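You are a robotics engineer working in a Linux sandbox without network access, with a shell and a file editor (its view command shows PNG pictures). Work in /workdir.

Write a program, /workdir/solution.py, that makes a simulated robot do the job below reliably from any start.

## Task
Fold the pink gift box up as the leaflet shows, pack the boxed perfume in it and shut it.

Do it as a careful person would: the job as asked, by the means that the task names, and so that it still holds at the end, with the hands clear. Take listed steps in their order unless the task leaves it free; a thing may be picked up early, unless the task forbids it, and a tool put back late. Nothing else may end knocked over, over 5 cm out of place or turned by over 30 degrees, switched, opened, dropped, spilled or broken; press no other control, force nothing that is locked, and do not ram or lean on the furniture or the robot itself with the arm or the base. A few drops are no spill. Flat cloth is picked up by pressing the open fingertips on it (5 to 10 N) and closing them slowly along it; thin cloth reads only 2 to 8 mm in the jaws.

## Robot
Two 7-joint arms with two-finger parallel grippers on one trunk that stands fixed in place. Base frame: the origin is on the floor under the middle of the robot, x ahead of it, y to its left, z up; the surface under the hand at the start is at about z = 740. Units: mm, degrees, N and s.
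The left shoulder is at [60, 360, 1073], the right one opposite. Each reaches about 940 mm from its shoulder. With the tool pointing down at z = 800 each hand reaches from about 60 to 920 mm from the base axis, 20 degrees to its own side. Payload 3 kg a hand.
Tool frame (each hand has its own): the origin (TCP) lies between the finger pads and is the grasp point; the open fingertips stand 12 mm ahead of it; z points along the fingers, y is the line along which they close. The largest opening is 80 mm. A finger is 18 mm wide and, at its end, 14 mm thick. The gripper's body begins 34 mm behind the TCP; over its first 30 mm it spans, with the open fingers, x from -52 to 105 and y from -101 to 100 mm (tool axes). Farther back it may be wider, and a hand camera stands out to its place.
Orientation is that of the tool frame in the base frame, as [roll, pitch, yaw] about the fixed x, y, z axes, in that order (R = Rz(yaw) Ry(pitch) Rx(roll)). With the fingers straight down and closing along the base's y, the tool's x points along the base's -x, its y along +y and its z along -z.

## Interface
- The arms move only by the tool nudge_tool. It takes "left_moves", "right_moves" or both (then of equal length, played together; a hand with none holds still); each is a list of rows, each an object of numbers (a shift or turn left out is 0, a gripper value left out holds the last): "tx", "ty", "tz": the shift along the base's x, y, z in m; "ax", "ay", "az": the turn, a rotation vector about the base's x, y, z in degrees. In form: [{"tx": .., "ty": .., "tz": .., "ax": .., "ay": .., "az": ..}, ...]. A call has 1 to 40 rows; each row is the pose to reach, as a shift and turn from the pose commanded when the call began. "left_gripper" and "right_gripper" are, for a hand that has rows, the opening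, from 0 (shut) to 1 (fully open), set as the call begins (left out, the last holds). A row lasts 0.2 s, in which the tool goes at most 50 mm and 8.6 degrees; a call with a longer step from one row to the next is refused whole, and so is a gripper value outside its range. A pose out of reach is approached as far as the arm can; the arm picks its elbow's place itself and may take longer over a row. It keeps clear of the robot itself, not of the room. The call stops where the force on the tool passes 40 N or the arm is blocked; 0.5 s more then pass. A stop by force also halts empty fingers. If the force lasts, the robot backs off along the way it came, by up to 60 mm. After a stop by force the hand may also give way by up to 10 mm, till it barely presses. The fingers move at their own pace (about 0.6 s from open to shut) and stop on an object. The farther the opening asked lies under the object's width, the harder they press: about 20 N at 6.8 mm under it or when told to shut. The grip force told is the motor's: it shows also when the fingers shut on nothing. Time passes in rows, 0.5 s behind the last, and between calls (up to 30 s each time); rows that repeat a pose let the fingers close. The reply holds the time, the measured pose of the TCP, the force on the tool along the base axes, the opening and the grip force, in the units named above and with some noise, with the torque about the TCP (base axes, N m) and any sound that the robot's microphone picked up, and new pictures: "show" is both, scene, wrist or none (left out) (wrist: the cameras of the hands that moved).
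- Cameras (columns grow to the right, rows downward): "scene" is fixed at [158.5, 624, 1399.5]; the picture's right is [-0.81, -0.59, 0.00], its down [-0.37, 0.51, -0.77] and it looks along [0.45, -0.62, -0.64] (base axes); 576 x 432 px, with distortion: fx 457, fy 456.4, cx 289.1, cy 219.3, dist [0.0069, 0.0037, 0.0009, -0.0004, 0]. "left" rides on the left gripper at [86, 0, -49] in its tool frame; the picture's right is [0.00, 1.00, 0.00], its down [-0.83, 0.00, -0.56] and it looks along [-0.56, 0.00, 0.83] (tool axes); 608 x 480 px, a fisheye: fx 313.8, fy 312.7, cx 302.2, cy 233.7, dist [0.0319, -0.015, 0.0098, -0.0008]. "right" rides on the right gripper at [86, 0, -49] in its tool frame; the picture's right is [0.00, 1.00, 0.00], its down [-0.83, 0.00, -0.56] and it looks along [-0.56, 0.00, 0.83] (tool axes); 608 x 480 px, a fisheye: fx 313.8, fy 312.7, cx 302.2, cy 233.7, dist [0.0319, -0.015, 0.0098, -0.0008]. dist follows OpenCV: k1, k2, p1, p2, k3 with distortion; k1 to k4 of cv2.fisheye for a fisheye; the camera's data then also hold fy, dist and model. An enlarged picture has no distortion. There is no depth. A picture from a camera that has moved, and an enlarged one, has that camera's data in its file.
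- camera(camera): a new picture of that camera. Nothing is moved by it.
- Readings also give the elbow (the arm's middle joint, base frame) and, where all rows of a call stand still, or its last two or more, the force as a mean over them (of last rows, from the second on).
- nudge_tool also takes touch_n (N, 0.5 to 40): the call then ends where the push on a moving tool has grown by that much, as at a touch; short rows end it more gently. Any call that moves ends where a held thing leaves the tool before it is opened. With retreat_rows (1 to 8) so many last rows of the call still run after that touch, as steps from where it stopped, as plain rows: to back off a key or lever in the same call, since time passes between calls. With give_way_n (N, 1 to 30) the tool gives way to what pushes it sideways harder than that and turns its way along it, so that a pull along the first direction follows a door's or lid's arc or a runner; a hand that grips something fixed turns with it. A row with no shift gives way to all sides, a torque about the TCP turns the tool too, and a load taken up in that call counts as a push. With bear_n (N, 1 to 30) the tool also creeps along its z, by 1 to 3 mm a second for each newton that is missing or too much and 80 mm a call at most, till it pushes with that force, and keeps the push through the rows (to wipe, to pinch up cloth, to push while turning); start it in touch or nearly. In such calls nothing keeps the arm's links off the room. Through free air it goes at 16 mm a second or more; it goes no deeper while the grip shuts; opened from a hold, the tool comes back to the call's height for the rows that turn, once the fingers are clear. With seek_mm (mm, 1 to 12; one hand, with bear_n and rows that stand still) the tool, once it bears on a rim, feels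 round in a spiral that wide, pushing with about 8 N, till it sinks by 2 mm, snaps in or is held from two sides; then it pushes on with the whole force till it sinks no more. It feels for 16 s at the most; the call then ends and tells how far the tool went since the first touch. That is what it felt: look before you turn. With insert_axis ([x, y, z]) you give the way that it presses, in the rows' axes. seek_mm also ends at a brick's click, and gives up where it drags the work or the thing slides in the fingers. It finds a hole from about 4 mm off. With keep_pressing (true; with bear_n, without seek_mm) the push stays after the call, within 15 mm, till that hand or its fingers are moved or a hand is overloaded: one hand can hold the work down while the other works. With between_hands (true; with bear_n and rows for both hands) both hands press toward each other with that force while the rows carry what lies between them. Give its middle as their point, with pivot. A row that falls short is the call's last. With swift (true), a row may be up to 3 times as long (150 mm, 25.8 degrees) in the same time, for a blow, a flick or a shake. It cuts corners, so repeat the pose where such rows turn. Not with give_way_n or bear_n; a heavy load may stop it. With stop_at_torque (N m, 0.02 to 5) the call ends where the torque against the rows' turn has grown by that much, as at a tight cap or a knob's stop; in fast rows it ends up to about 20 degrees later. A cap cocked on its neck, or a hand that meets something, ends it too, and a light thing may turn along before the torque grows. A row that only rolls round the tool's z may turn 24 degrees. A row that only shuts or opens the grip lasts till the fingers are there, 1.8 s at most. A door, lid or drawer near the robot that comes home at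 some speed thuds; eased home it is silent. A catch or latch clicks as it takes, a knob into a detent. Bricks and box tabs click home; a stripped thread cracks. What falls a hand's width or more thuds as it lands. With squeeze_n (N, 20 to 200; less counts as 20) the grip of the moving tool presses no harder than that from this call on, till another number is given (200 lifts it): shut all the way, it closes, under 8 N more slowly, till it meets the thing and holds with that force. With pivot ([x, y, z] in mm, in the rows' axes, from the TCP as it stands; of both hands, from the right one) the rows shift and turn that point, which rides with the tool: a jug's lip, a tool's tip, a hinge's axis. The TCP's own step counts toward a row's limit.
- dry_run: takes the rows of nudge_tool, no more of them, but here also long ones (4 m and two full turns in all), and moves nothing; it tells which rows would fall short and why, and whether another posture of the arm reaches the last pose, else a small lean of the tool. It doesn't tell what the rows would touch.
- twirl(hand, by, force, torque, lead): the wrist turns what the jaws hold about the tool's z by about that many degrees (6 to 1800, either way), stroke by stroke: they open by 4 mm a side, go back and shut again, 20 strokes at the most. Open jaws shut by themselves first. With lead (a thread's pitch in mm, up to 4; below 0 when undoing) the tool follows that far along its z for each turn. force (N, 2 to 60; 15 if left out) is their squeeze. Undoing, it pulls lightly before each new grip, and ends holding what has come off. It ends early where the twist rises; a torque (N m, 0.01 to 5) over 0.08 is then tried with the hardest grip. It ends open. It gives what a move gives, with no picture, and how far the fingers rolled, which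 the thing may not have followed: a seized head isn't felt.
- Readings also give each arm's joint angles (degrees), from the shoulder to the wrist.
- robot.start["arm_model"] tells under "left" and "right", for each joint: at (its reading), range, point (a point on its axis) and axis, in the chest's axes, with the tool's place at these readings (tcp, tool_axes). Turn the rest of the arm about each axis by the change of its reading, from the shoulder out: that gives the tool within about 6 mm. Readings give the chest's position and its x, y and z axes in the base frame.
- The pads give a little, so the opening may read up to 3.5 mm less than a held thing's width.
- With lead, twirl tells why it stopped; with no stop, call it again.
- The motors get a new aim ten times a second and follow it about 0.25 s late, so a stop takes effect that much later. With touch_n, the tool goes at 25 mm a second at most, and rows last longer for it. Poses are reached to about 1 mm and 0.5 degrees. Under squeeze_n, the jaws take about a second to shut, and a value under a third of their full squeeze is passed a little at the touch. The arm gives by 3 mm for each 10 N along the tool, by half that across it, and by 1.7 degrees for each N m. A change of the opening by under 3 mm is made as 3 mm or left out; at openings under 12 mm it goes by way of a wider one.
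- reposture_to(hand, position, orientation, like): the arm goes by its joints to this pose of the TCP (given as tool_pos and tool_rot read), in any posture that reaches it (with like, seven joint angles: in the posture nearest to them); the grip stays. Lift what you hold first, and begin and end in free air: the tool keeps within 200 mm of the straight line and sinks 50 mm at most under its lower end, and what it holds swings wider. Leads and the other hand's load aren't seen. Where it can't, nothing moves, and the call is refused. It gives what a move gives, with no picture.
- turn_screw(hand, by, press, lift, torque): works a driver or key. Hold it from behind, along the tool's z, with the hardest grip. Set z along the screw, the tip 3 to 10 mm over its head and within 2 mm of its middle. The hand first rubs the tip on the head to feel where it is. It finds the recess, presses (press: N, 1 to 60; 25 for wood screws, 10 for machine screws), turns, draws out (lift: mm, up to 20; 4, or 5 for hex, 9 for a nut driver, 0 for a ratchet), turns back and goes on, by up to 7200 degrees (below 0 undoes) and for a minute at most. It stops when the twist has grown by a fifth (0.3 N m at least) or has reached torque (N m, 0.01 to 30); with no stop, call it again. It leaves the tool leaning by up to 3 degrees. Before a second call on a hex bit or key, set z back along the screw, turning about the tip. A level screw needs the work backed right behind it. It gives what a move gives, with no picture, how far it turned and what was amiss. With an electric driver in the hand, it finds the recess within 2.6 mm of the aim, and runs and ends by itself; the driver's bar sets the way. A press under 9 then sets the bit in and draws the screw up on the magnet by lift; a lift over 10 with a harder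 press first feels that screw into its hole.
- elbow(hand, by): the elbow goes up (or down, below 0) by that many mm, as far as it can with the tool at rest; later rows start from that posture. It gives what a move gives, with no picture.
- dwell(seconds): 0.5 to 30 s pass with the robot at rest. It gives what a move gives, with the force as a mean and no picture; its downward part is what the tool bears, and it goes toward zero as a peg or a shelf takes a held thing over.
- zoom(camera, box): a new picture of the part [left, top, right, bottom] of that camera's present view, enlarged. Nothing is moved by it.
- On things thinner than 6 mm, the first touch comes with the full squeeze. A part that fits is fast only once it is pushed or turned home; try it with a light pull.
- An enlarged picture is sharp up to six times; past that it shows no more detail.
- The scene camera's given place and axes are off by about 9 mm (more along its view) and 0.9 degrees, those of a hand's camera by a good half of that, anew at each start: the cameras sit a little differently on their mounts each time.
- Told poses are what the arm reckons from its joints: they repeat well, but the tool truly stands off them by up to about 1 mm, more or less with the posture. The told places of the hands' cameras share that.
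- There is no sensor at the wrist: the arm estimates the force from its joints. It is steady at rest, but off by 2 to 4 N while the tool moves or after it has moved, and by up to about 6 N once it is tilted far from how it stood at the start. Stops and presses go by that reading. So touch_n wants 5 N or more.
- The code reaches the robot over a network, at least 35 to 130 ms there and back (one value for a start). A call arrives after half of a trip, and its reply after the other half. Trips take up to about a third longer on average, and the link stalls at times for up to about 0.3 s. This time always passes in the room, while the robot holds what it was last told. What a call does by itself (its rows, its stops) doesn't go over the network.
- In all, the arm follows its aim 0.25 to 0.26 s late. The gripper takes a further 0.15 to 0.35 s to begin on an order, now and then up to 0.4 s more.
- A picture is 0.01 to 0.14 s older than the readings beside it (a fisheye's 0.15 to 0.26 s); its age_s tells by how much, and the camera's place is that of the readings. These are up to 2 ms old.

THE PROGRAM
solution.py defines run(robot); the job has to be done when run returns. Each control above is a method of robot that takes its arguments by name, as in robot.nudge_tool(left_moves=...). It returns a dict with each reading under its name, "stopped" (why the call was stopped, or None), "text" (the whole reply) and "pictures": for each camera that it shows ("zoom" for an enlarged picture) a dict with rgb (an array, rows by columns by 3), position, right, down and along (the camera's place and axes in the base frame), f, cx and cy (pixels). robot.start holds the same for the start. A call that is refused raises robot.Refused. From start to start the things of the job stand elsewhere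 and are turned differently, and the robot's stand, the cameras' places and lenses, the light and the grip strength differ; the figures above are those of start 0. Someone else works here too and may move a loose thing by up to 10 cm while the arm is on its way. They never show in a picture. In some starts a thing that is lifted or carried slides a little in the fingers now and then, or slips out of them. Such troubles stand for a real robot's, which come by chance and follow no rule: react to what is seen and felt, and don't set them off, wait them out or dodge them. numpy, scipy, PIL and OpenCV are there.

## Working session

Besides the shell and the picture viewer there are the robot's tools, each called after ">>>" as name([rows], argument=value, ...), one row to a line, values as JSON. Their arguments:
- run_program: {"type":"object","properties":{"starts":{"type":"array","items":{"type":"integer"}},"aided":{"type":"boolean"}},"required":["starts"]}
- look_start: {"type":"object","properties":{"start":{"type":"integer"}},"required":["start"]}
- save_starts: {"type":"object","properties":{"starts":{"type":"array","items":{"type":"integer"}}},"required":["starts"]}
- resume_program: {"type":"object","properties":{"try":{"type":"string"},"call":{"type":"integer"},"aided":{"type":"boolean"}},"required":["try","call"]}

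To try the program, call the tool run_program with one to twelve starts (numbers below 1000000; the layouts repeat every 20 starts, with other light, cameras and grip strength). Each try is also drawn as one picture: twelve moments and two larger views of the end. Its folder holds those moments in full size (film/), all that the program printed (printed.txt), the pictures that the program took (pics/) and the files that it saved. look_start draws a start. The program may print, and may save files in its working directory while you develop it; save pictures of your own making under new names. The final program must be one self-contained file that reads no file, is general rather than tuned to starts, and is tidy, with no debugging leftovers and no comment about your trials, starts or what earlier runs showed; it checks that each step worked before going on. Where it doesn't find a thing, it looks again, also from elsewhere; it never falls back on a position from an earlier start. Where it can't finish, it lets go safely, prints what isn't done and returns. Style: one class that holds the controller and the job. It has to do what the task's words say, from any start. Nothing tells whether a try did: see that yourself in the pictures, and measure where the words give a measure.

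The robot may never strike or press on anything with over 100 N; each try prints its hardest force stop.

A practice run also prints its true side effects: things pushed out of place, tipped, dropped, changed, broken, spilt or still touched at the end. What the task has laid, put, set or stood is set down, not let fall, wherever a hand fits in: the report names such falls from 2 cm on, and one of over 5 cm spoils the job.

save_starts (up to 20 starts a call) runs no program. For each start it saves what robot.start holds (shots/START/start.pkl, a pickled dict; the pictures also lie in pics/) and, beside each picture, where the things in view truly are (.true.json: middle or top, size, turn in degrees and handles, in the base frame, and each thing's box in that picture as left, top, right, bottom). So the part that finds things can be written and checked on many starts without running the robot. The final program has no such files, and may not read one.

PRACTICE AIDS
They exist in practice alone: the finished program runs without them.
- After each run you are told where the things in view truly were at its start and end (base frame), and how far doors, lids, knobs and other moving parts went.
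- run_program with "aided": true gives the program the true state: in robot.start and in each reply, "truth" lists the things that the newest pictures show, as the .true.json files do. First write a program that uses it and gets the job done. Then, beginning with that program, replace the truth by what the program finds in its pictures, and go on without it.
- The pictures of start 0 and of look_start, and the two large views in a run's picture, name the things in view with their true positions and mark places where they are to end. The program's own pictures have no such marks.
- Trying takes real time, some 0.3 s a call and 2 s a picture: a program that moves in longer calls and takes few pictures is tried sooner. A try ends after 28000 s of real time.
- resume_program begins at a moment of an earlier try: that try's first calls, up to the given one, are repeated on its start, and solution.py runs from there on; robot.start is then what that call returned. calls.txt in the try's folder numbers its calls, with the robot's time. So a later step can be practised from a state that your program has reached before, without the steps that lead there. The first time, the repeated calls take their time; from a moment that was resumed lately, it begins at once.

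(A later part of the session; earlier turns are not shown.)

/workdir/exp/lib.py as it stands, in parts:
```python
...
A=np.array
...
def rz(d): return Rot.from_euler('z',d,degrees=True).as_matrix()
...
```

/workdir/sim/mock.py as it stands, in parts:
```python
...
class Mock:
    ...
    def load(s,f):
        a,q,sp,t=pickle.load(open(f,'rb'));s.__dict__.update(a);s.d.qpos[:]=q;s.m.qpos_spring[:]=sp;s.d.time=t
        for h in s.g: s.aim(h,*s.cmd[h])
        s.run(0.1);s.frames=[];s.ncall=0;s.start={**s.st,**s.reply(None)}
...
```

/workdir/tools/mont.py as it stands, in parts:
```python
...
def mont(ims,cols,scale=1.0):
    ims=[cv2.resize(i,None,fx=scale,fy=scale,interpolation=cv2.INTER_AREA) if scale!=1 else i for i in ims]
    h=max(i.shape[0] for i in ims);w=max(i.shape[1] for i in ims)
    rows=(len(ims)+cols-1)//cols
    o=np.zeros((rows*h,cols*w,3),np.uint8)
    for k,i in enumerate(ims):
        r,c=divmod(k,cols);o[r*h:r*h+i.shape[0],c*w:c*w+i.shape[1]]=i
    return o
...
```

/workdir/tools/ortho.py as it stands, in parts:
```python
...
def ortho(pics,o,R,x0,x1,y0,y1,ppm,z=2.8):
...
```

View /workdir/start0/pics/000_scene.png

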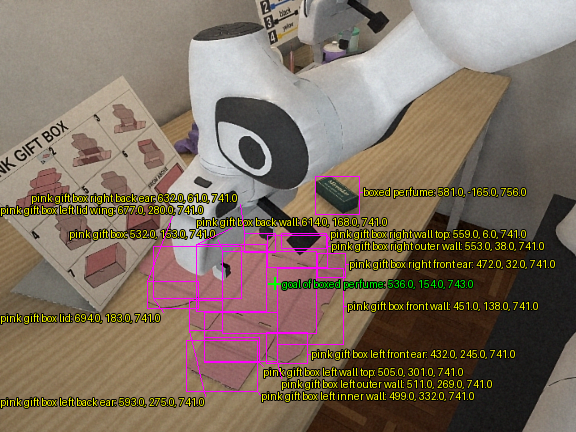

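```bash
cd /workdir && cat exp/e7.py && cat runs/012_start0/calls.txt && cat runs/012_start0/printed.txt | cut -c1-220 && ls runs/003_start0/pics view && cat tools/mont.py tools/ortho.py
```

```text
def run(robot):
    c=Ctl(robot);o=truebox(c)
    W=c.W
    def at(p,R,loc): return W(A(p,float)-R@A(loc,float),R)
    go=c.go
    Rl=frame([0,0,-1],[-1,0,0]);loc=[0,14*np.sign(Rl[1,1]),12];X=-50
    def arc(a,r,dz=0): t=np.radians(a);return at([X,-54-r*np.cos(t),max(0.7,0.7+r*np.sin(t)-dz)],Rl,loc)
    for top in (45,45,70,90,120,150,165):
        a0=c.T['front wall']['now']
        print('=====',top,truebox(c),a0)
        if a0<20:
            if top>45: break
            gap=58*np.sin(np.radians(a0))
            go(left=[at([X,-120,z],Rl,loc) for z in (10,4,1.5,0.7)],tag=None)
            go(left=[arc(a0,58,gap),arc(a0,54,gap)]+[arc(a,53,gap+(a-a0)*0.08) for a in np.linspace(a0,50,8)],step=10,tag='lift')
        else: go(left=[arc(45,58,20)],step=15,tag=None)
        if top>45: go(left=[arc(a,58,20) for a in np.linspace(45,min(top,90),3)]+[arc(a,42) for a in np.linspace(90,top,top//30) if top>90],step=15,tag='fold')
        go(left=[arc(a,42) for a in np.linspace(top,45,top//20)]+[at([X,-125,15],Rl,loc)],step=20,tag='off')
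    c.dwell(10)
1 3.8 s nudge_tool
2 5.9 s nudge_tool
3 8.1 s nudge_tool
4 11.2 s nudge_tool
5 12.0 s nudge_tool
6 13.0 s nudge_tool
7 13.9 s nudge_tool
8 14.9 s nudge_tool
9 16.0 s nudge_tool
10 17.8 s nudge_tool
11 19.2 s nudge_tool
12 21.9 s nudge_tool
13 23.5 s nudge_tool
14 24.8 s nudge_tool
15 27.4 s nudge_tool
16 28.9 s nudge_tool
17 39.5 s dwell
===== 45 [538.3 154.2 -81.5] 4.4
[2] lift t=22 L p=[ -51.3 -109.1   41.8] e=[0. 0. 0.] F=[ 0.9 -0.1  0.3] o=0.0 STOP stopped in row 10 (right hand): the force on the tool passed its limit at 40 N (the readings are from after th | F=14 | [545, 153, 741] 
[3] off t=24 L p=[ -49.7 -138.9   27.2] e=[0.3 0.1 0.2] F=[ 0.4  1.7 -0.2] o=0.0 | F=14 | [545, 153, 741] -85 0
===== 45 [545.1 153.  -84.7] 14.2
[5] lift t=27 L p=[ -50.6 -103.4   35.4] e=[-0.6 -1.3 -0.8] F=[-1.2 -4.1 -1.2] o=0.0 | F=36 | [554, 150, 743] -87 1
[6] off t=29 L p=[ -49.8 -138.6   28. ] e=[0.2 0.4 1. ] F=[ 0.2  1.6 -0.2] o=0.0 | F=16 | [555, 150, 741] -88 0
===== 70 [555.1 149.6 -88.2] 16.1
[7] dwell t=40 L p=[ -45.2 -151.4   27.9] e=[-0.1  0.3  0.9] F=[ 0.   1.6 -0.1] o=0.0 R p=[55.5 -3.1 17.8] e=[0.  1.4 0.3] F=[0.3 0.2 0.8] o=59.9 | F=16 | [555, 150, 741] -88 0
runs/003_start0/pics:
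000_left.json
000_left.png
000_right.json
000_right.png
000_scene.json
000_scene.png
002_left.json
002_left.png
003_zoom.json
003_zoom.png
004_zoom.json
004_zoom.png
005_zoom.json
005_zoom.png
006_zoom.json
006_zoom.png
007_zoom.json
007_zoom.png
008_zoom.json
008_zoom.png
009_zoom.json
009_zoom.png
010_zoom.json
010_zoom.png
011_zoom.json
011_zoom.png
015_left.json
015_left.png
015_right.json
015_right.png
015_scene.json
015_scene.png
016_left.json
016_left.png

view:
a.png
all_left.png
all_right.png
all_scene.png
b.png
ortho.png
ortho_raw.png
import pickle,sys,numpy as np,cv2
def mont(ims,cols,scale=1.0):
    ims=[cv2.resize(i,None,fx=scale,fy=scale,interpolation=cv2.INTER_AREA) if scale!=1 else i for i in ims]
    h=max(i.shape[0] for i in ims);w=max(i.shape[1] for i in ims)
    rows=(len(ims)+cols-1)//cols
    o=np.zeros((rows*h,cols*w,3),np.uint8)
    for k,i in enumerate(ims):
        r,c=divmod(k,cols);o[r*h:r*h+i.shape[0],c*w:c*w+i.shape[1]]=i
    return o
if __name__=='__main__':
    for cam in ['scene','left','right']:
        ims=[]
        for s in range(20):
            d=pickle.load(open(f'shots/{s}/start.pkl','rb'))
            im=d['pictures'][cam]['rgb'][:,:,::-1].copy()
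            cv2.putText(im,str(s),(10,40),0,1.3,(0,255,255),3)
            ims.append(im)
        cv2.imwrite(f'view/all_{cam}.png',mont(ims,5,0.66))
import sys,json,glob,numpy as np,cv2
sys.path.insert(0,'/workdir/exp')
from lib import *
def load(f):
    p=json.load(open(f[:-4]+'.json'));p['rgb']=cv2.imread(f)[:,:,::-1];return p
def ortho(pics,o,R,x0,x1,y0,y1,ppm,z=2.8):
    xs=np.arange(x0,x1,1/ppm);ys=np.arange(y1,y0,-1/ppm)
    X,Y=np.meshgrid(xs,ys);P=np.stack([X,Y,0*X+z],-1).reshape(-1,3)@R.T+o
    out=np.zeros(X.shape+(3,),np.float32);best=np.full(X.shape,-1e9)
    for p in pics:
        uv=project(p,P).astype(np.float32).reshape(*X.shape,2);h,w=p['rgb'].shape[:2]
        m=np.minimum(np.minimum(uv[...,0],w-1-uv[...,0]),np.minimum(uv[...,1],h-1-uv[...,1]))
        im=cv2.remap(np.ascontiguousarray(p['rgb']),uv[...,0],uv[...,1],cv2.INTER_CUBIC)
        k=(m>best)&(m>0);out[k]=im[k];best[k]=m[k]
    return out.astype(np.uint8)
if __name__=='__main__':
    pics=[load(f) for f in sorted(glob.glob('runs/003_start0/pics/*zoom.png'))]
    im=ortho(pics,A([532.22,153.25,740]),rz(-79.64),-230,230,-130,290,4)[:,:,::-1].copy()
    cv2.imwrite('view/ortho_raw.png',im)
    for x in range(-220,230,20):
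        cv2.line(im,((x+230)*4,0),((x+230)*4,12),(0,255,255),1);cv2.putText(im,str(x),((x+230)*4-14,26),0,0.4,(0,255,255),1)
    for y in range(-120,290,20):
        cv2.line(im,(0,(290-y)*4),(12,(290-y)*4),(0,255,255),1);cv2.putText(im,str(y),(14,(290-y)*4+4),0,0.4,(0,255,255),1)
    cv2.imwrite('view/ortho.png',im)
```

View /workdir/view/ortho.png

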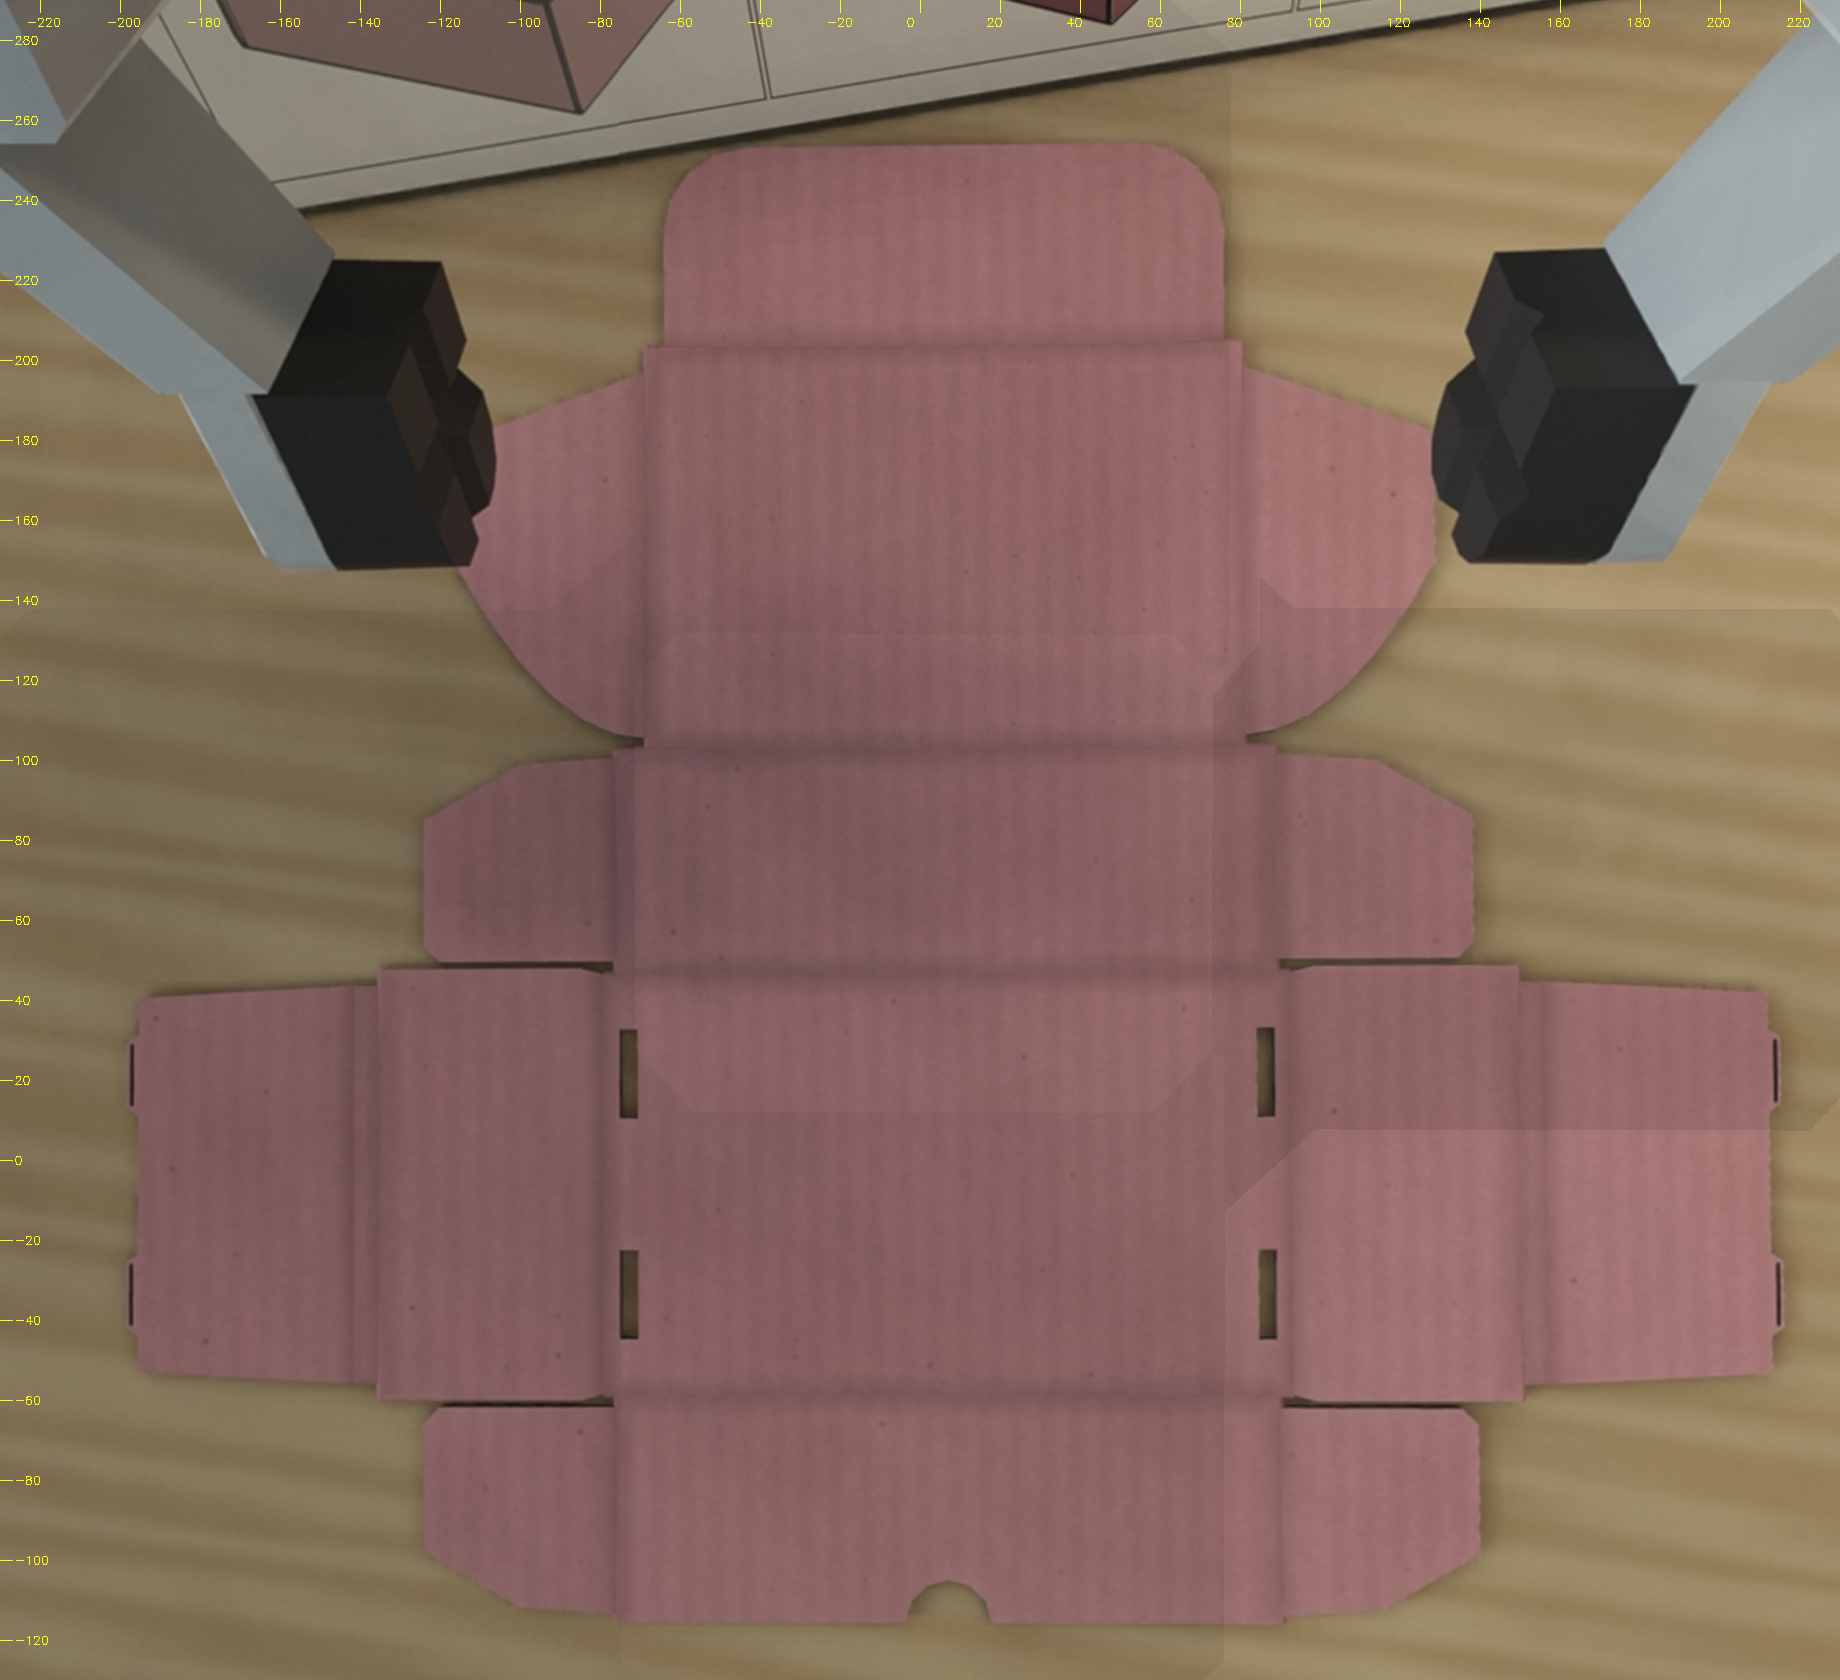

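View /workdir/view/all_left.png

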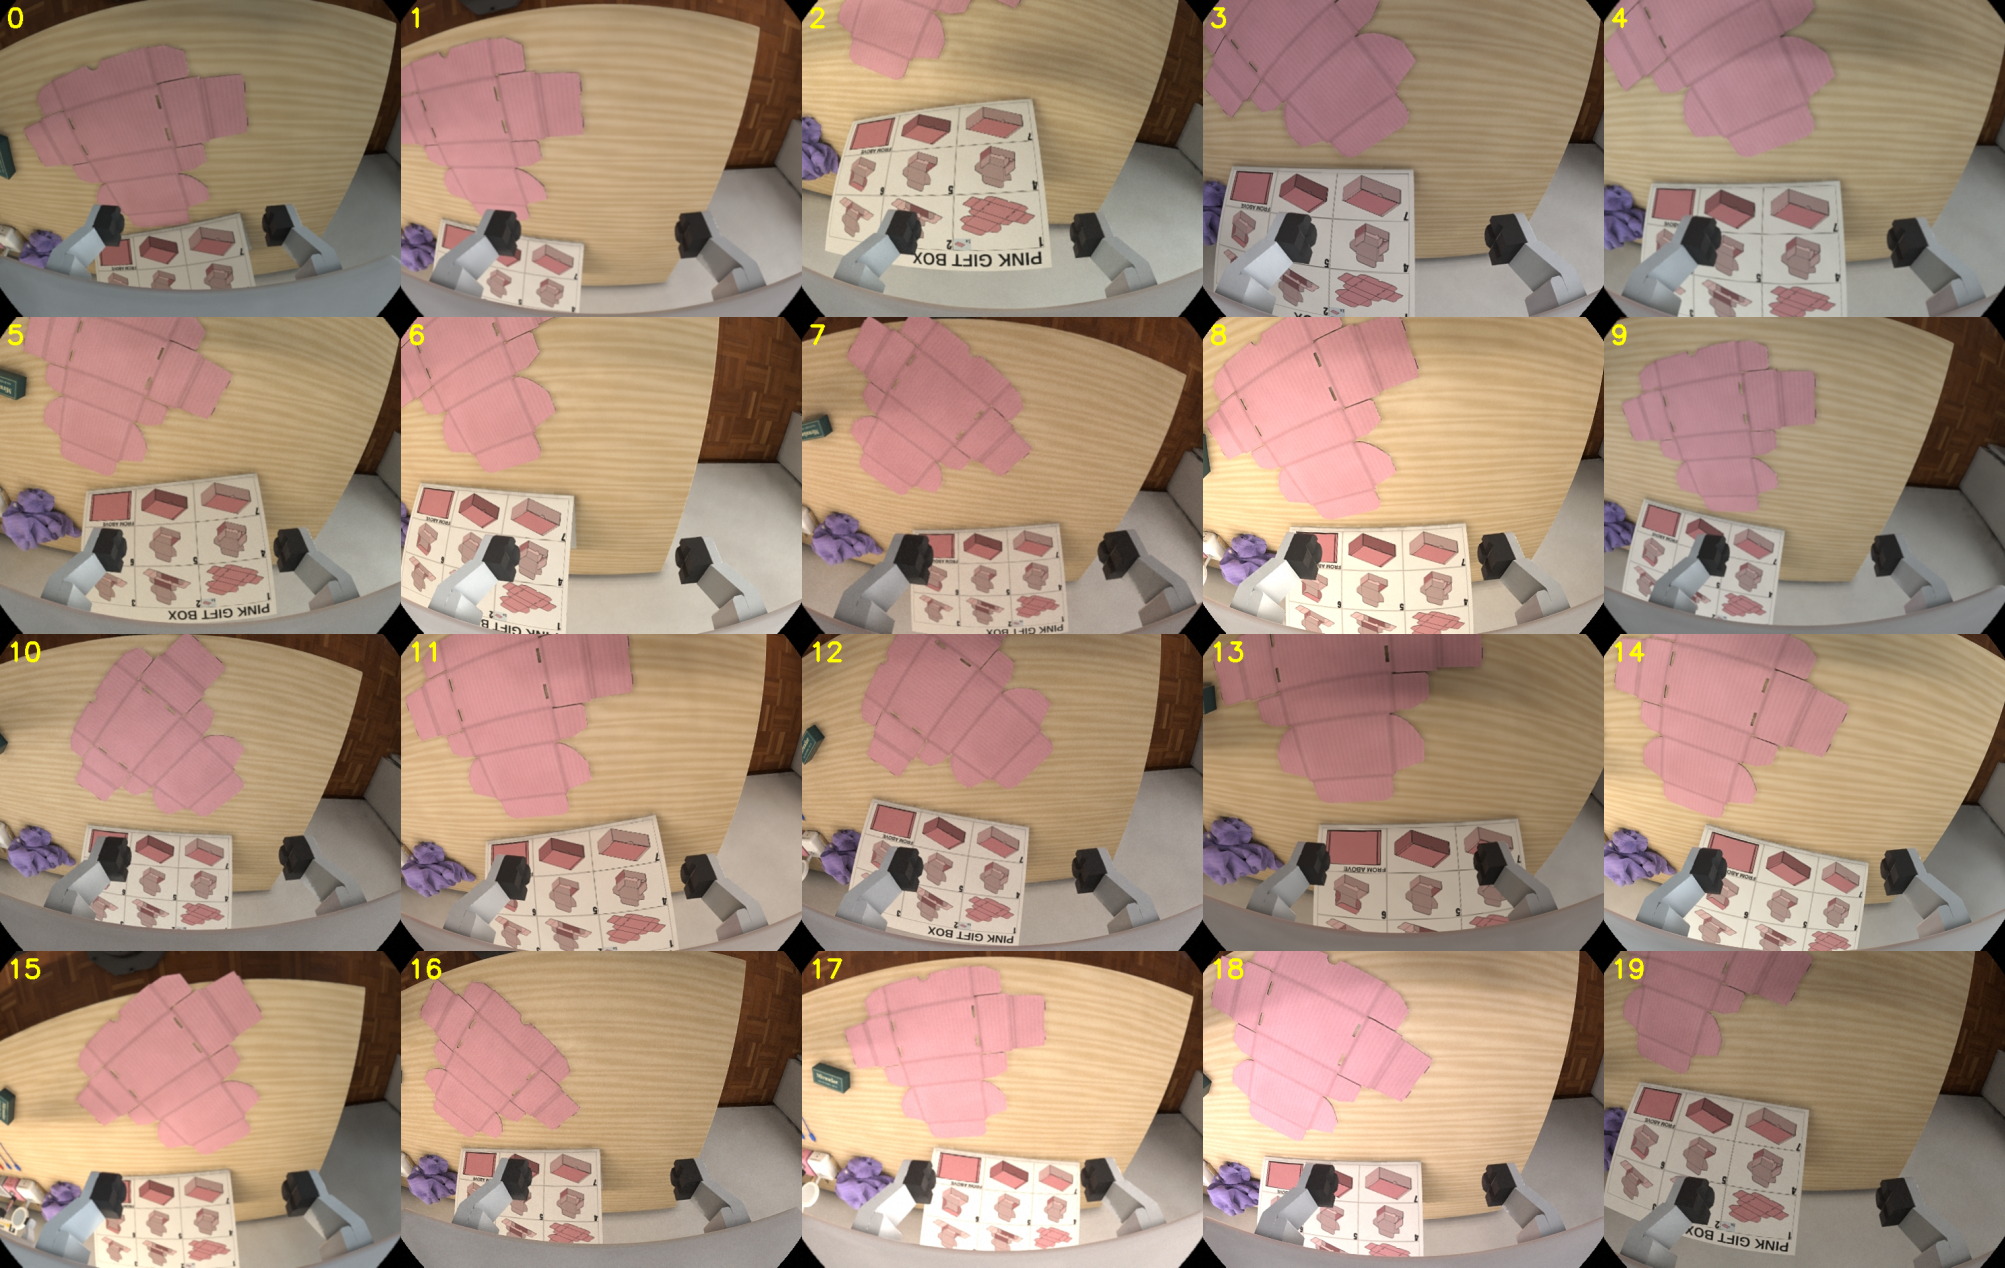

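```bash
cd /workdir && cat > tools/room.py <<'E'
import json,pickle,numpy as np
P=json.load(open('tools/poses.json'))
for s in range(20):
    T={}
    for c in ('scene','left','right'):
        for t in json.load(open(f'shots/{s}/pics/000_{c}.true.json'))['things']: T[t['name']]=t
    if s==0: print([ (k,v.get('centre'),v.get('size')) for k,v in T.items() if not k.startswith('pink gift box ')])
    b=P[str(s)];p=T['boxed perfume'];lf=[v for k,v in T.items() if 'leaf' in k or 'instr' in k or 'sheet' in k]
    oth=[(k,v['centre'][:2]) for k,v in T.items() if not k.startswith('pink') and k!='boxed perfume' and v not in lf and 'centre' in v]
    near=min(oth,key=lambda o:np.hypot(o[1][0]-450,o[1][1]+100)) if oth else None
    d=pickle.load(open(f'shots/{s}/start.pkl','rb'))
    print(s,np.round(b).astype(int),'perf',np.round(p['centre'][:2]).astype(int),round(p['yaw']),'dy',round(b[1]-p['centre'][1]),'leaf',[(np.round(l['centre'][:2]).astype(int).tolist(),round(l['yaw'])) for l in lf],near,np.round(d['left_tool_pos']).astype(int),np.round(d['right_tool_pos']).astype(int),d['chest position'][2])
E
python3 tools/room.py
```

```text
[('pink gift box', [532.0, 153.0, 741.0], [176.0, 108.0, 3.0]), ('boxed perfume', [581.0, -165.0, 756.0], [105.0, 45.0, 32.0])]
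0 [532 153 -80] perf [ 581 -165] 160 dy 318 leaf [] None [471 283 975] [ 629 -187 1081] 1073.0
1 [476 267 -88] perf [526 -37] -68 dy 304 leaf [] None [444 503 975] [ 586  -31 1053] 1073.1
2 [ 396   89 -118] perf [ 387 -276] 97 dy 365 leaf [([822, 90], -85)] ('purple pyjama top', [825.0, -364.0]) [ 661  228 1080] [ 584 -187 1060] 1073.1
3 [447  87 -55] perf [ 438 -158] 4 dy 245 leaf [] None [ 560  282 1001] [ 546 -252  981] 1073.1
4 [485 164 -67] perf [ 530 -226] -30 dy 390 leaf [] None [625 313 990] [ 523  -91 1042] 1073.1
5 [ 534    7 -116] perf [ 543 -266] -115 dy 273 leaf [([913, 93], -82)] None [ 617  158 1060] [ 522 -330 1076] 1073.0
6 [367 229 -74] perf [ 421 -158] -41 dy 387 leaf [] None [ 501  475 1020] [ 483  -48 1030] 1072.8
7 [ 431  168 -134] perf [ 458 -166] -88 dy 334 leaf [] None [ 420  295 1072] [ 509 -108 1037] 1073.1
8 [446 101 -72] perf [ 531 -172] 156 dy 273 leaf [] None [465 289 997] [ 552 -197  981] 1073.0
9 [587 192 -88] perf [ 520 -167] 61 dy 359 leaf [] None [ 580  378 1048] [ 558 -185 1018] 1072.9
10 [517 152 -44] perf [ 482 -271] -145 dy 423 leaf [] None [ 470  285 1079] [ 553 -229 1019] 1073.2
11 [493 186 -83] perf [ 564 -163] -72 dy 349 leaf [] None [ 558  355 1011] [ 556 -117 1071] 1073.0
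12 [472 172 -41] perf [ 552 -180] 123 dy 352 leaf [] None [ 518  308 1074] [ 514 -166 1026] 1073.0
13 [387  72 -86] perf [ 418 -208] -101 dy 280 leaf [] None [510 176 981] [ 547 -180  976] 1073.1
14 [ 426   91 -113] perf [ 439 -244] -170 dy 335 leaf [] ('purple pyjama top', [873.0, -328.0]) [ 484  234 1009] [ 606 -269 1044] 1073.0
15 [438 256 -55] perf [ 534 -200] -38 dy 456 leaf [] None [ 381  344 1056] [ 634  -30 1007] 1073.0
16 [ 496  251 -138] perf [ 490 -116] 56 dy 367 leaf [] None [ 447  469 1055] [ 481  -65 1009] 1072.9
17 [597 159 -85] perf [ 672 -133] 69 dy 292 leaf [] None [ 595  291 1071] [ 684 -119 1016] 1073.0
18 [ 428  193 -122] perf [ 497 -143] 41 dy 336 leaf [] None [ 459  353 1000] [ 483  -44 1004] 1072.9
19 [ 394  106 -118] perf [ 406 -233] 38 dy 339 leaf [] ('blue lead', [566.0, -510.0]) [ 571  292 1072] [ 636 -235  997] 1073.1
```

View /workdir/view/all_scene.png

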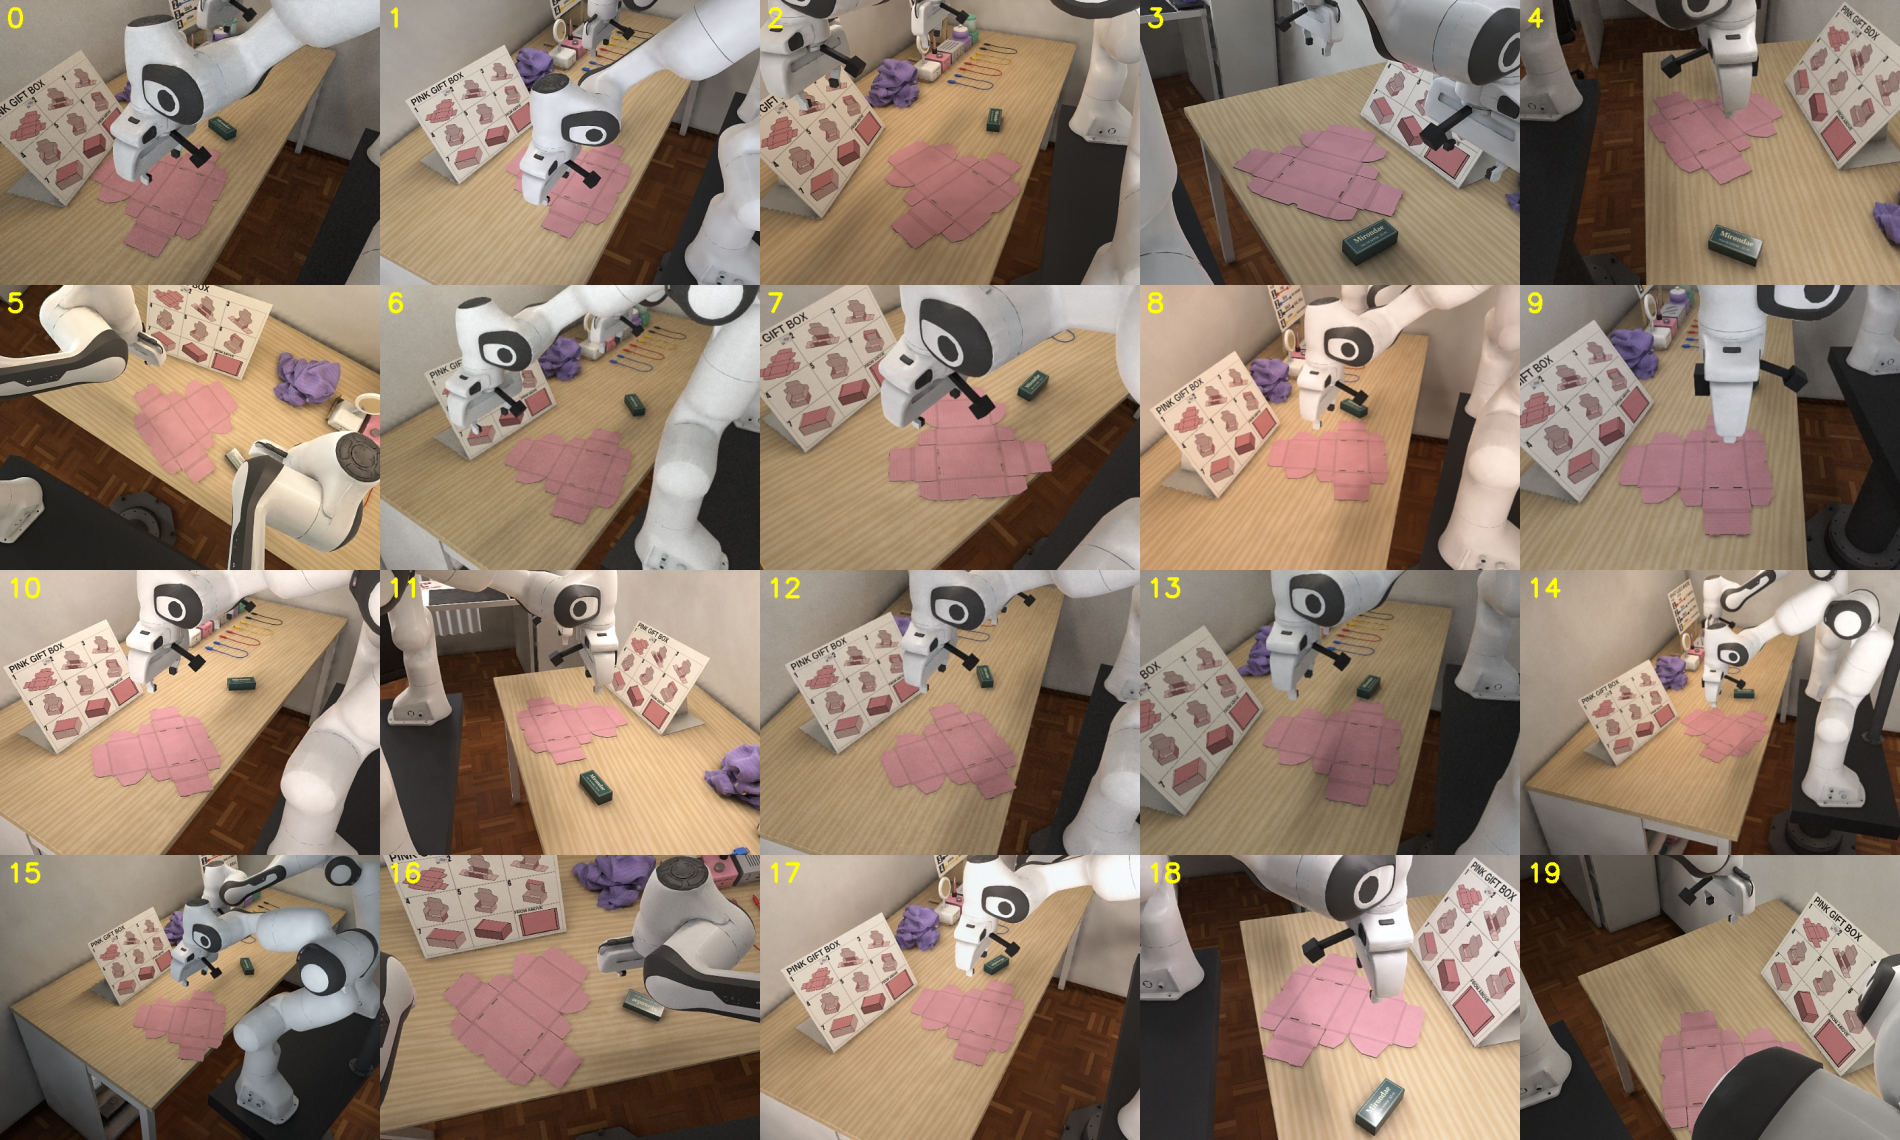

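```bash
cd /workdir && cat > tools/plan_all.py <<'E'
import sys,pickle;sys.path.insert(0,'tools')
from ortho import *
from mont import mont
ims=[]
for s in range(20):
    d=pickle.load(open(f'shots/{s}/start.pkl','rb'));P=d['pictures']
    im=ortho([P['left'],P['right']],A([0,0,740.]),rz(-90),-650,500,150,1000,0.33,z=0)
    sc=ortho([P['scene']],A([0,0,740.]),rz(-90),-650,500,150,1000,0.33,z=0)
    k=im.sum(2)<25;im[k]=sc[k];im=im[:,:,::-1].copy()
    for x in (300,500,700,900): cv2.line(im,(0,int((1000-x)*.33)),(380,int((1000-x)*.33)),(255,255,0),1)
    for y in (-300,0,300): cv2.line(im,(int((650-y)*.33),0),(int((650-y)*.33),300),(255,255,0),1)
    cv2.putText(im,str(s),(5,25),0,0.9,(0,255,255),2);ims.append(im)
cv2.imwrite('view/a.png',mont(ims,5))
E
python3 tools/plan_all.py
```

```text
(no output)
```

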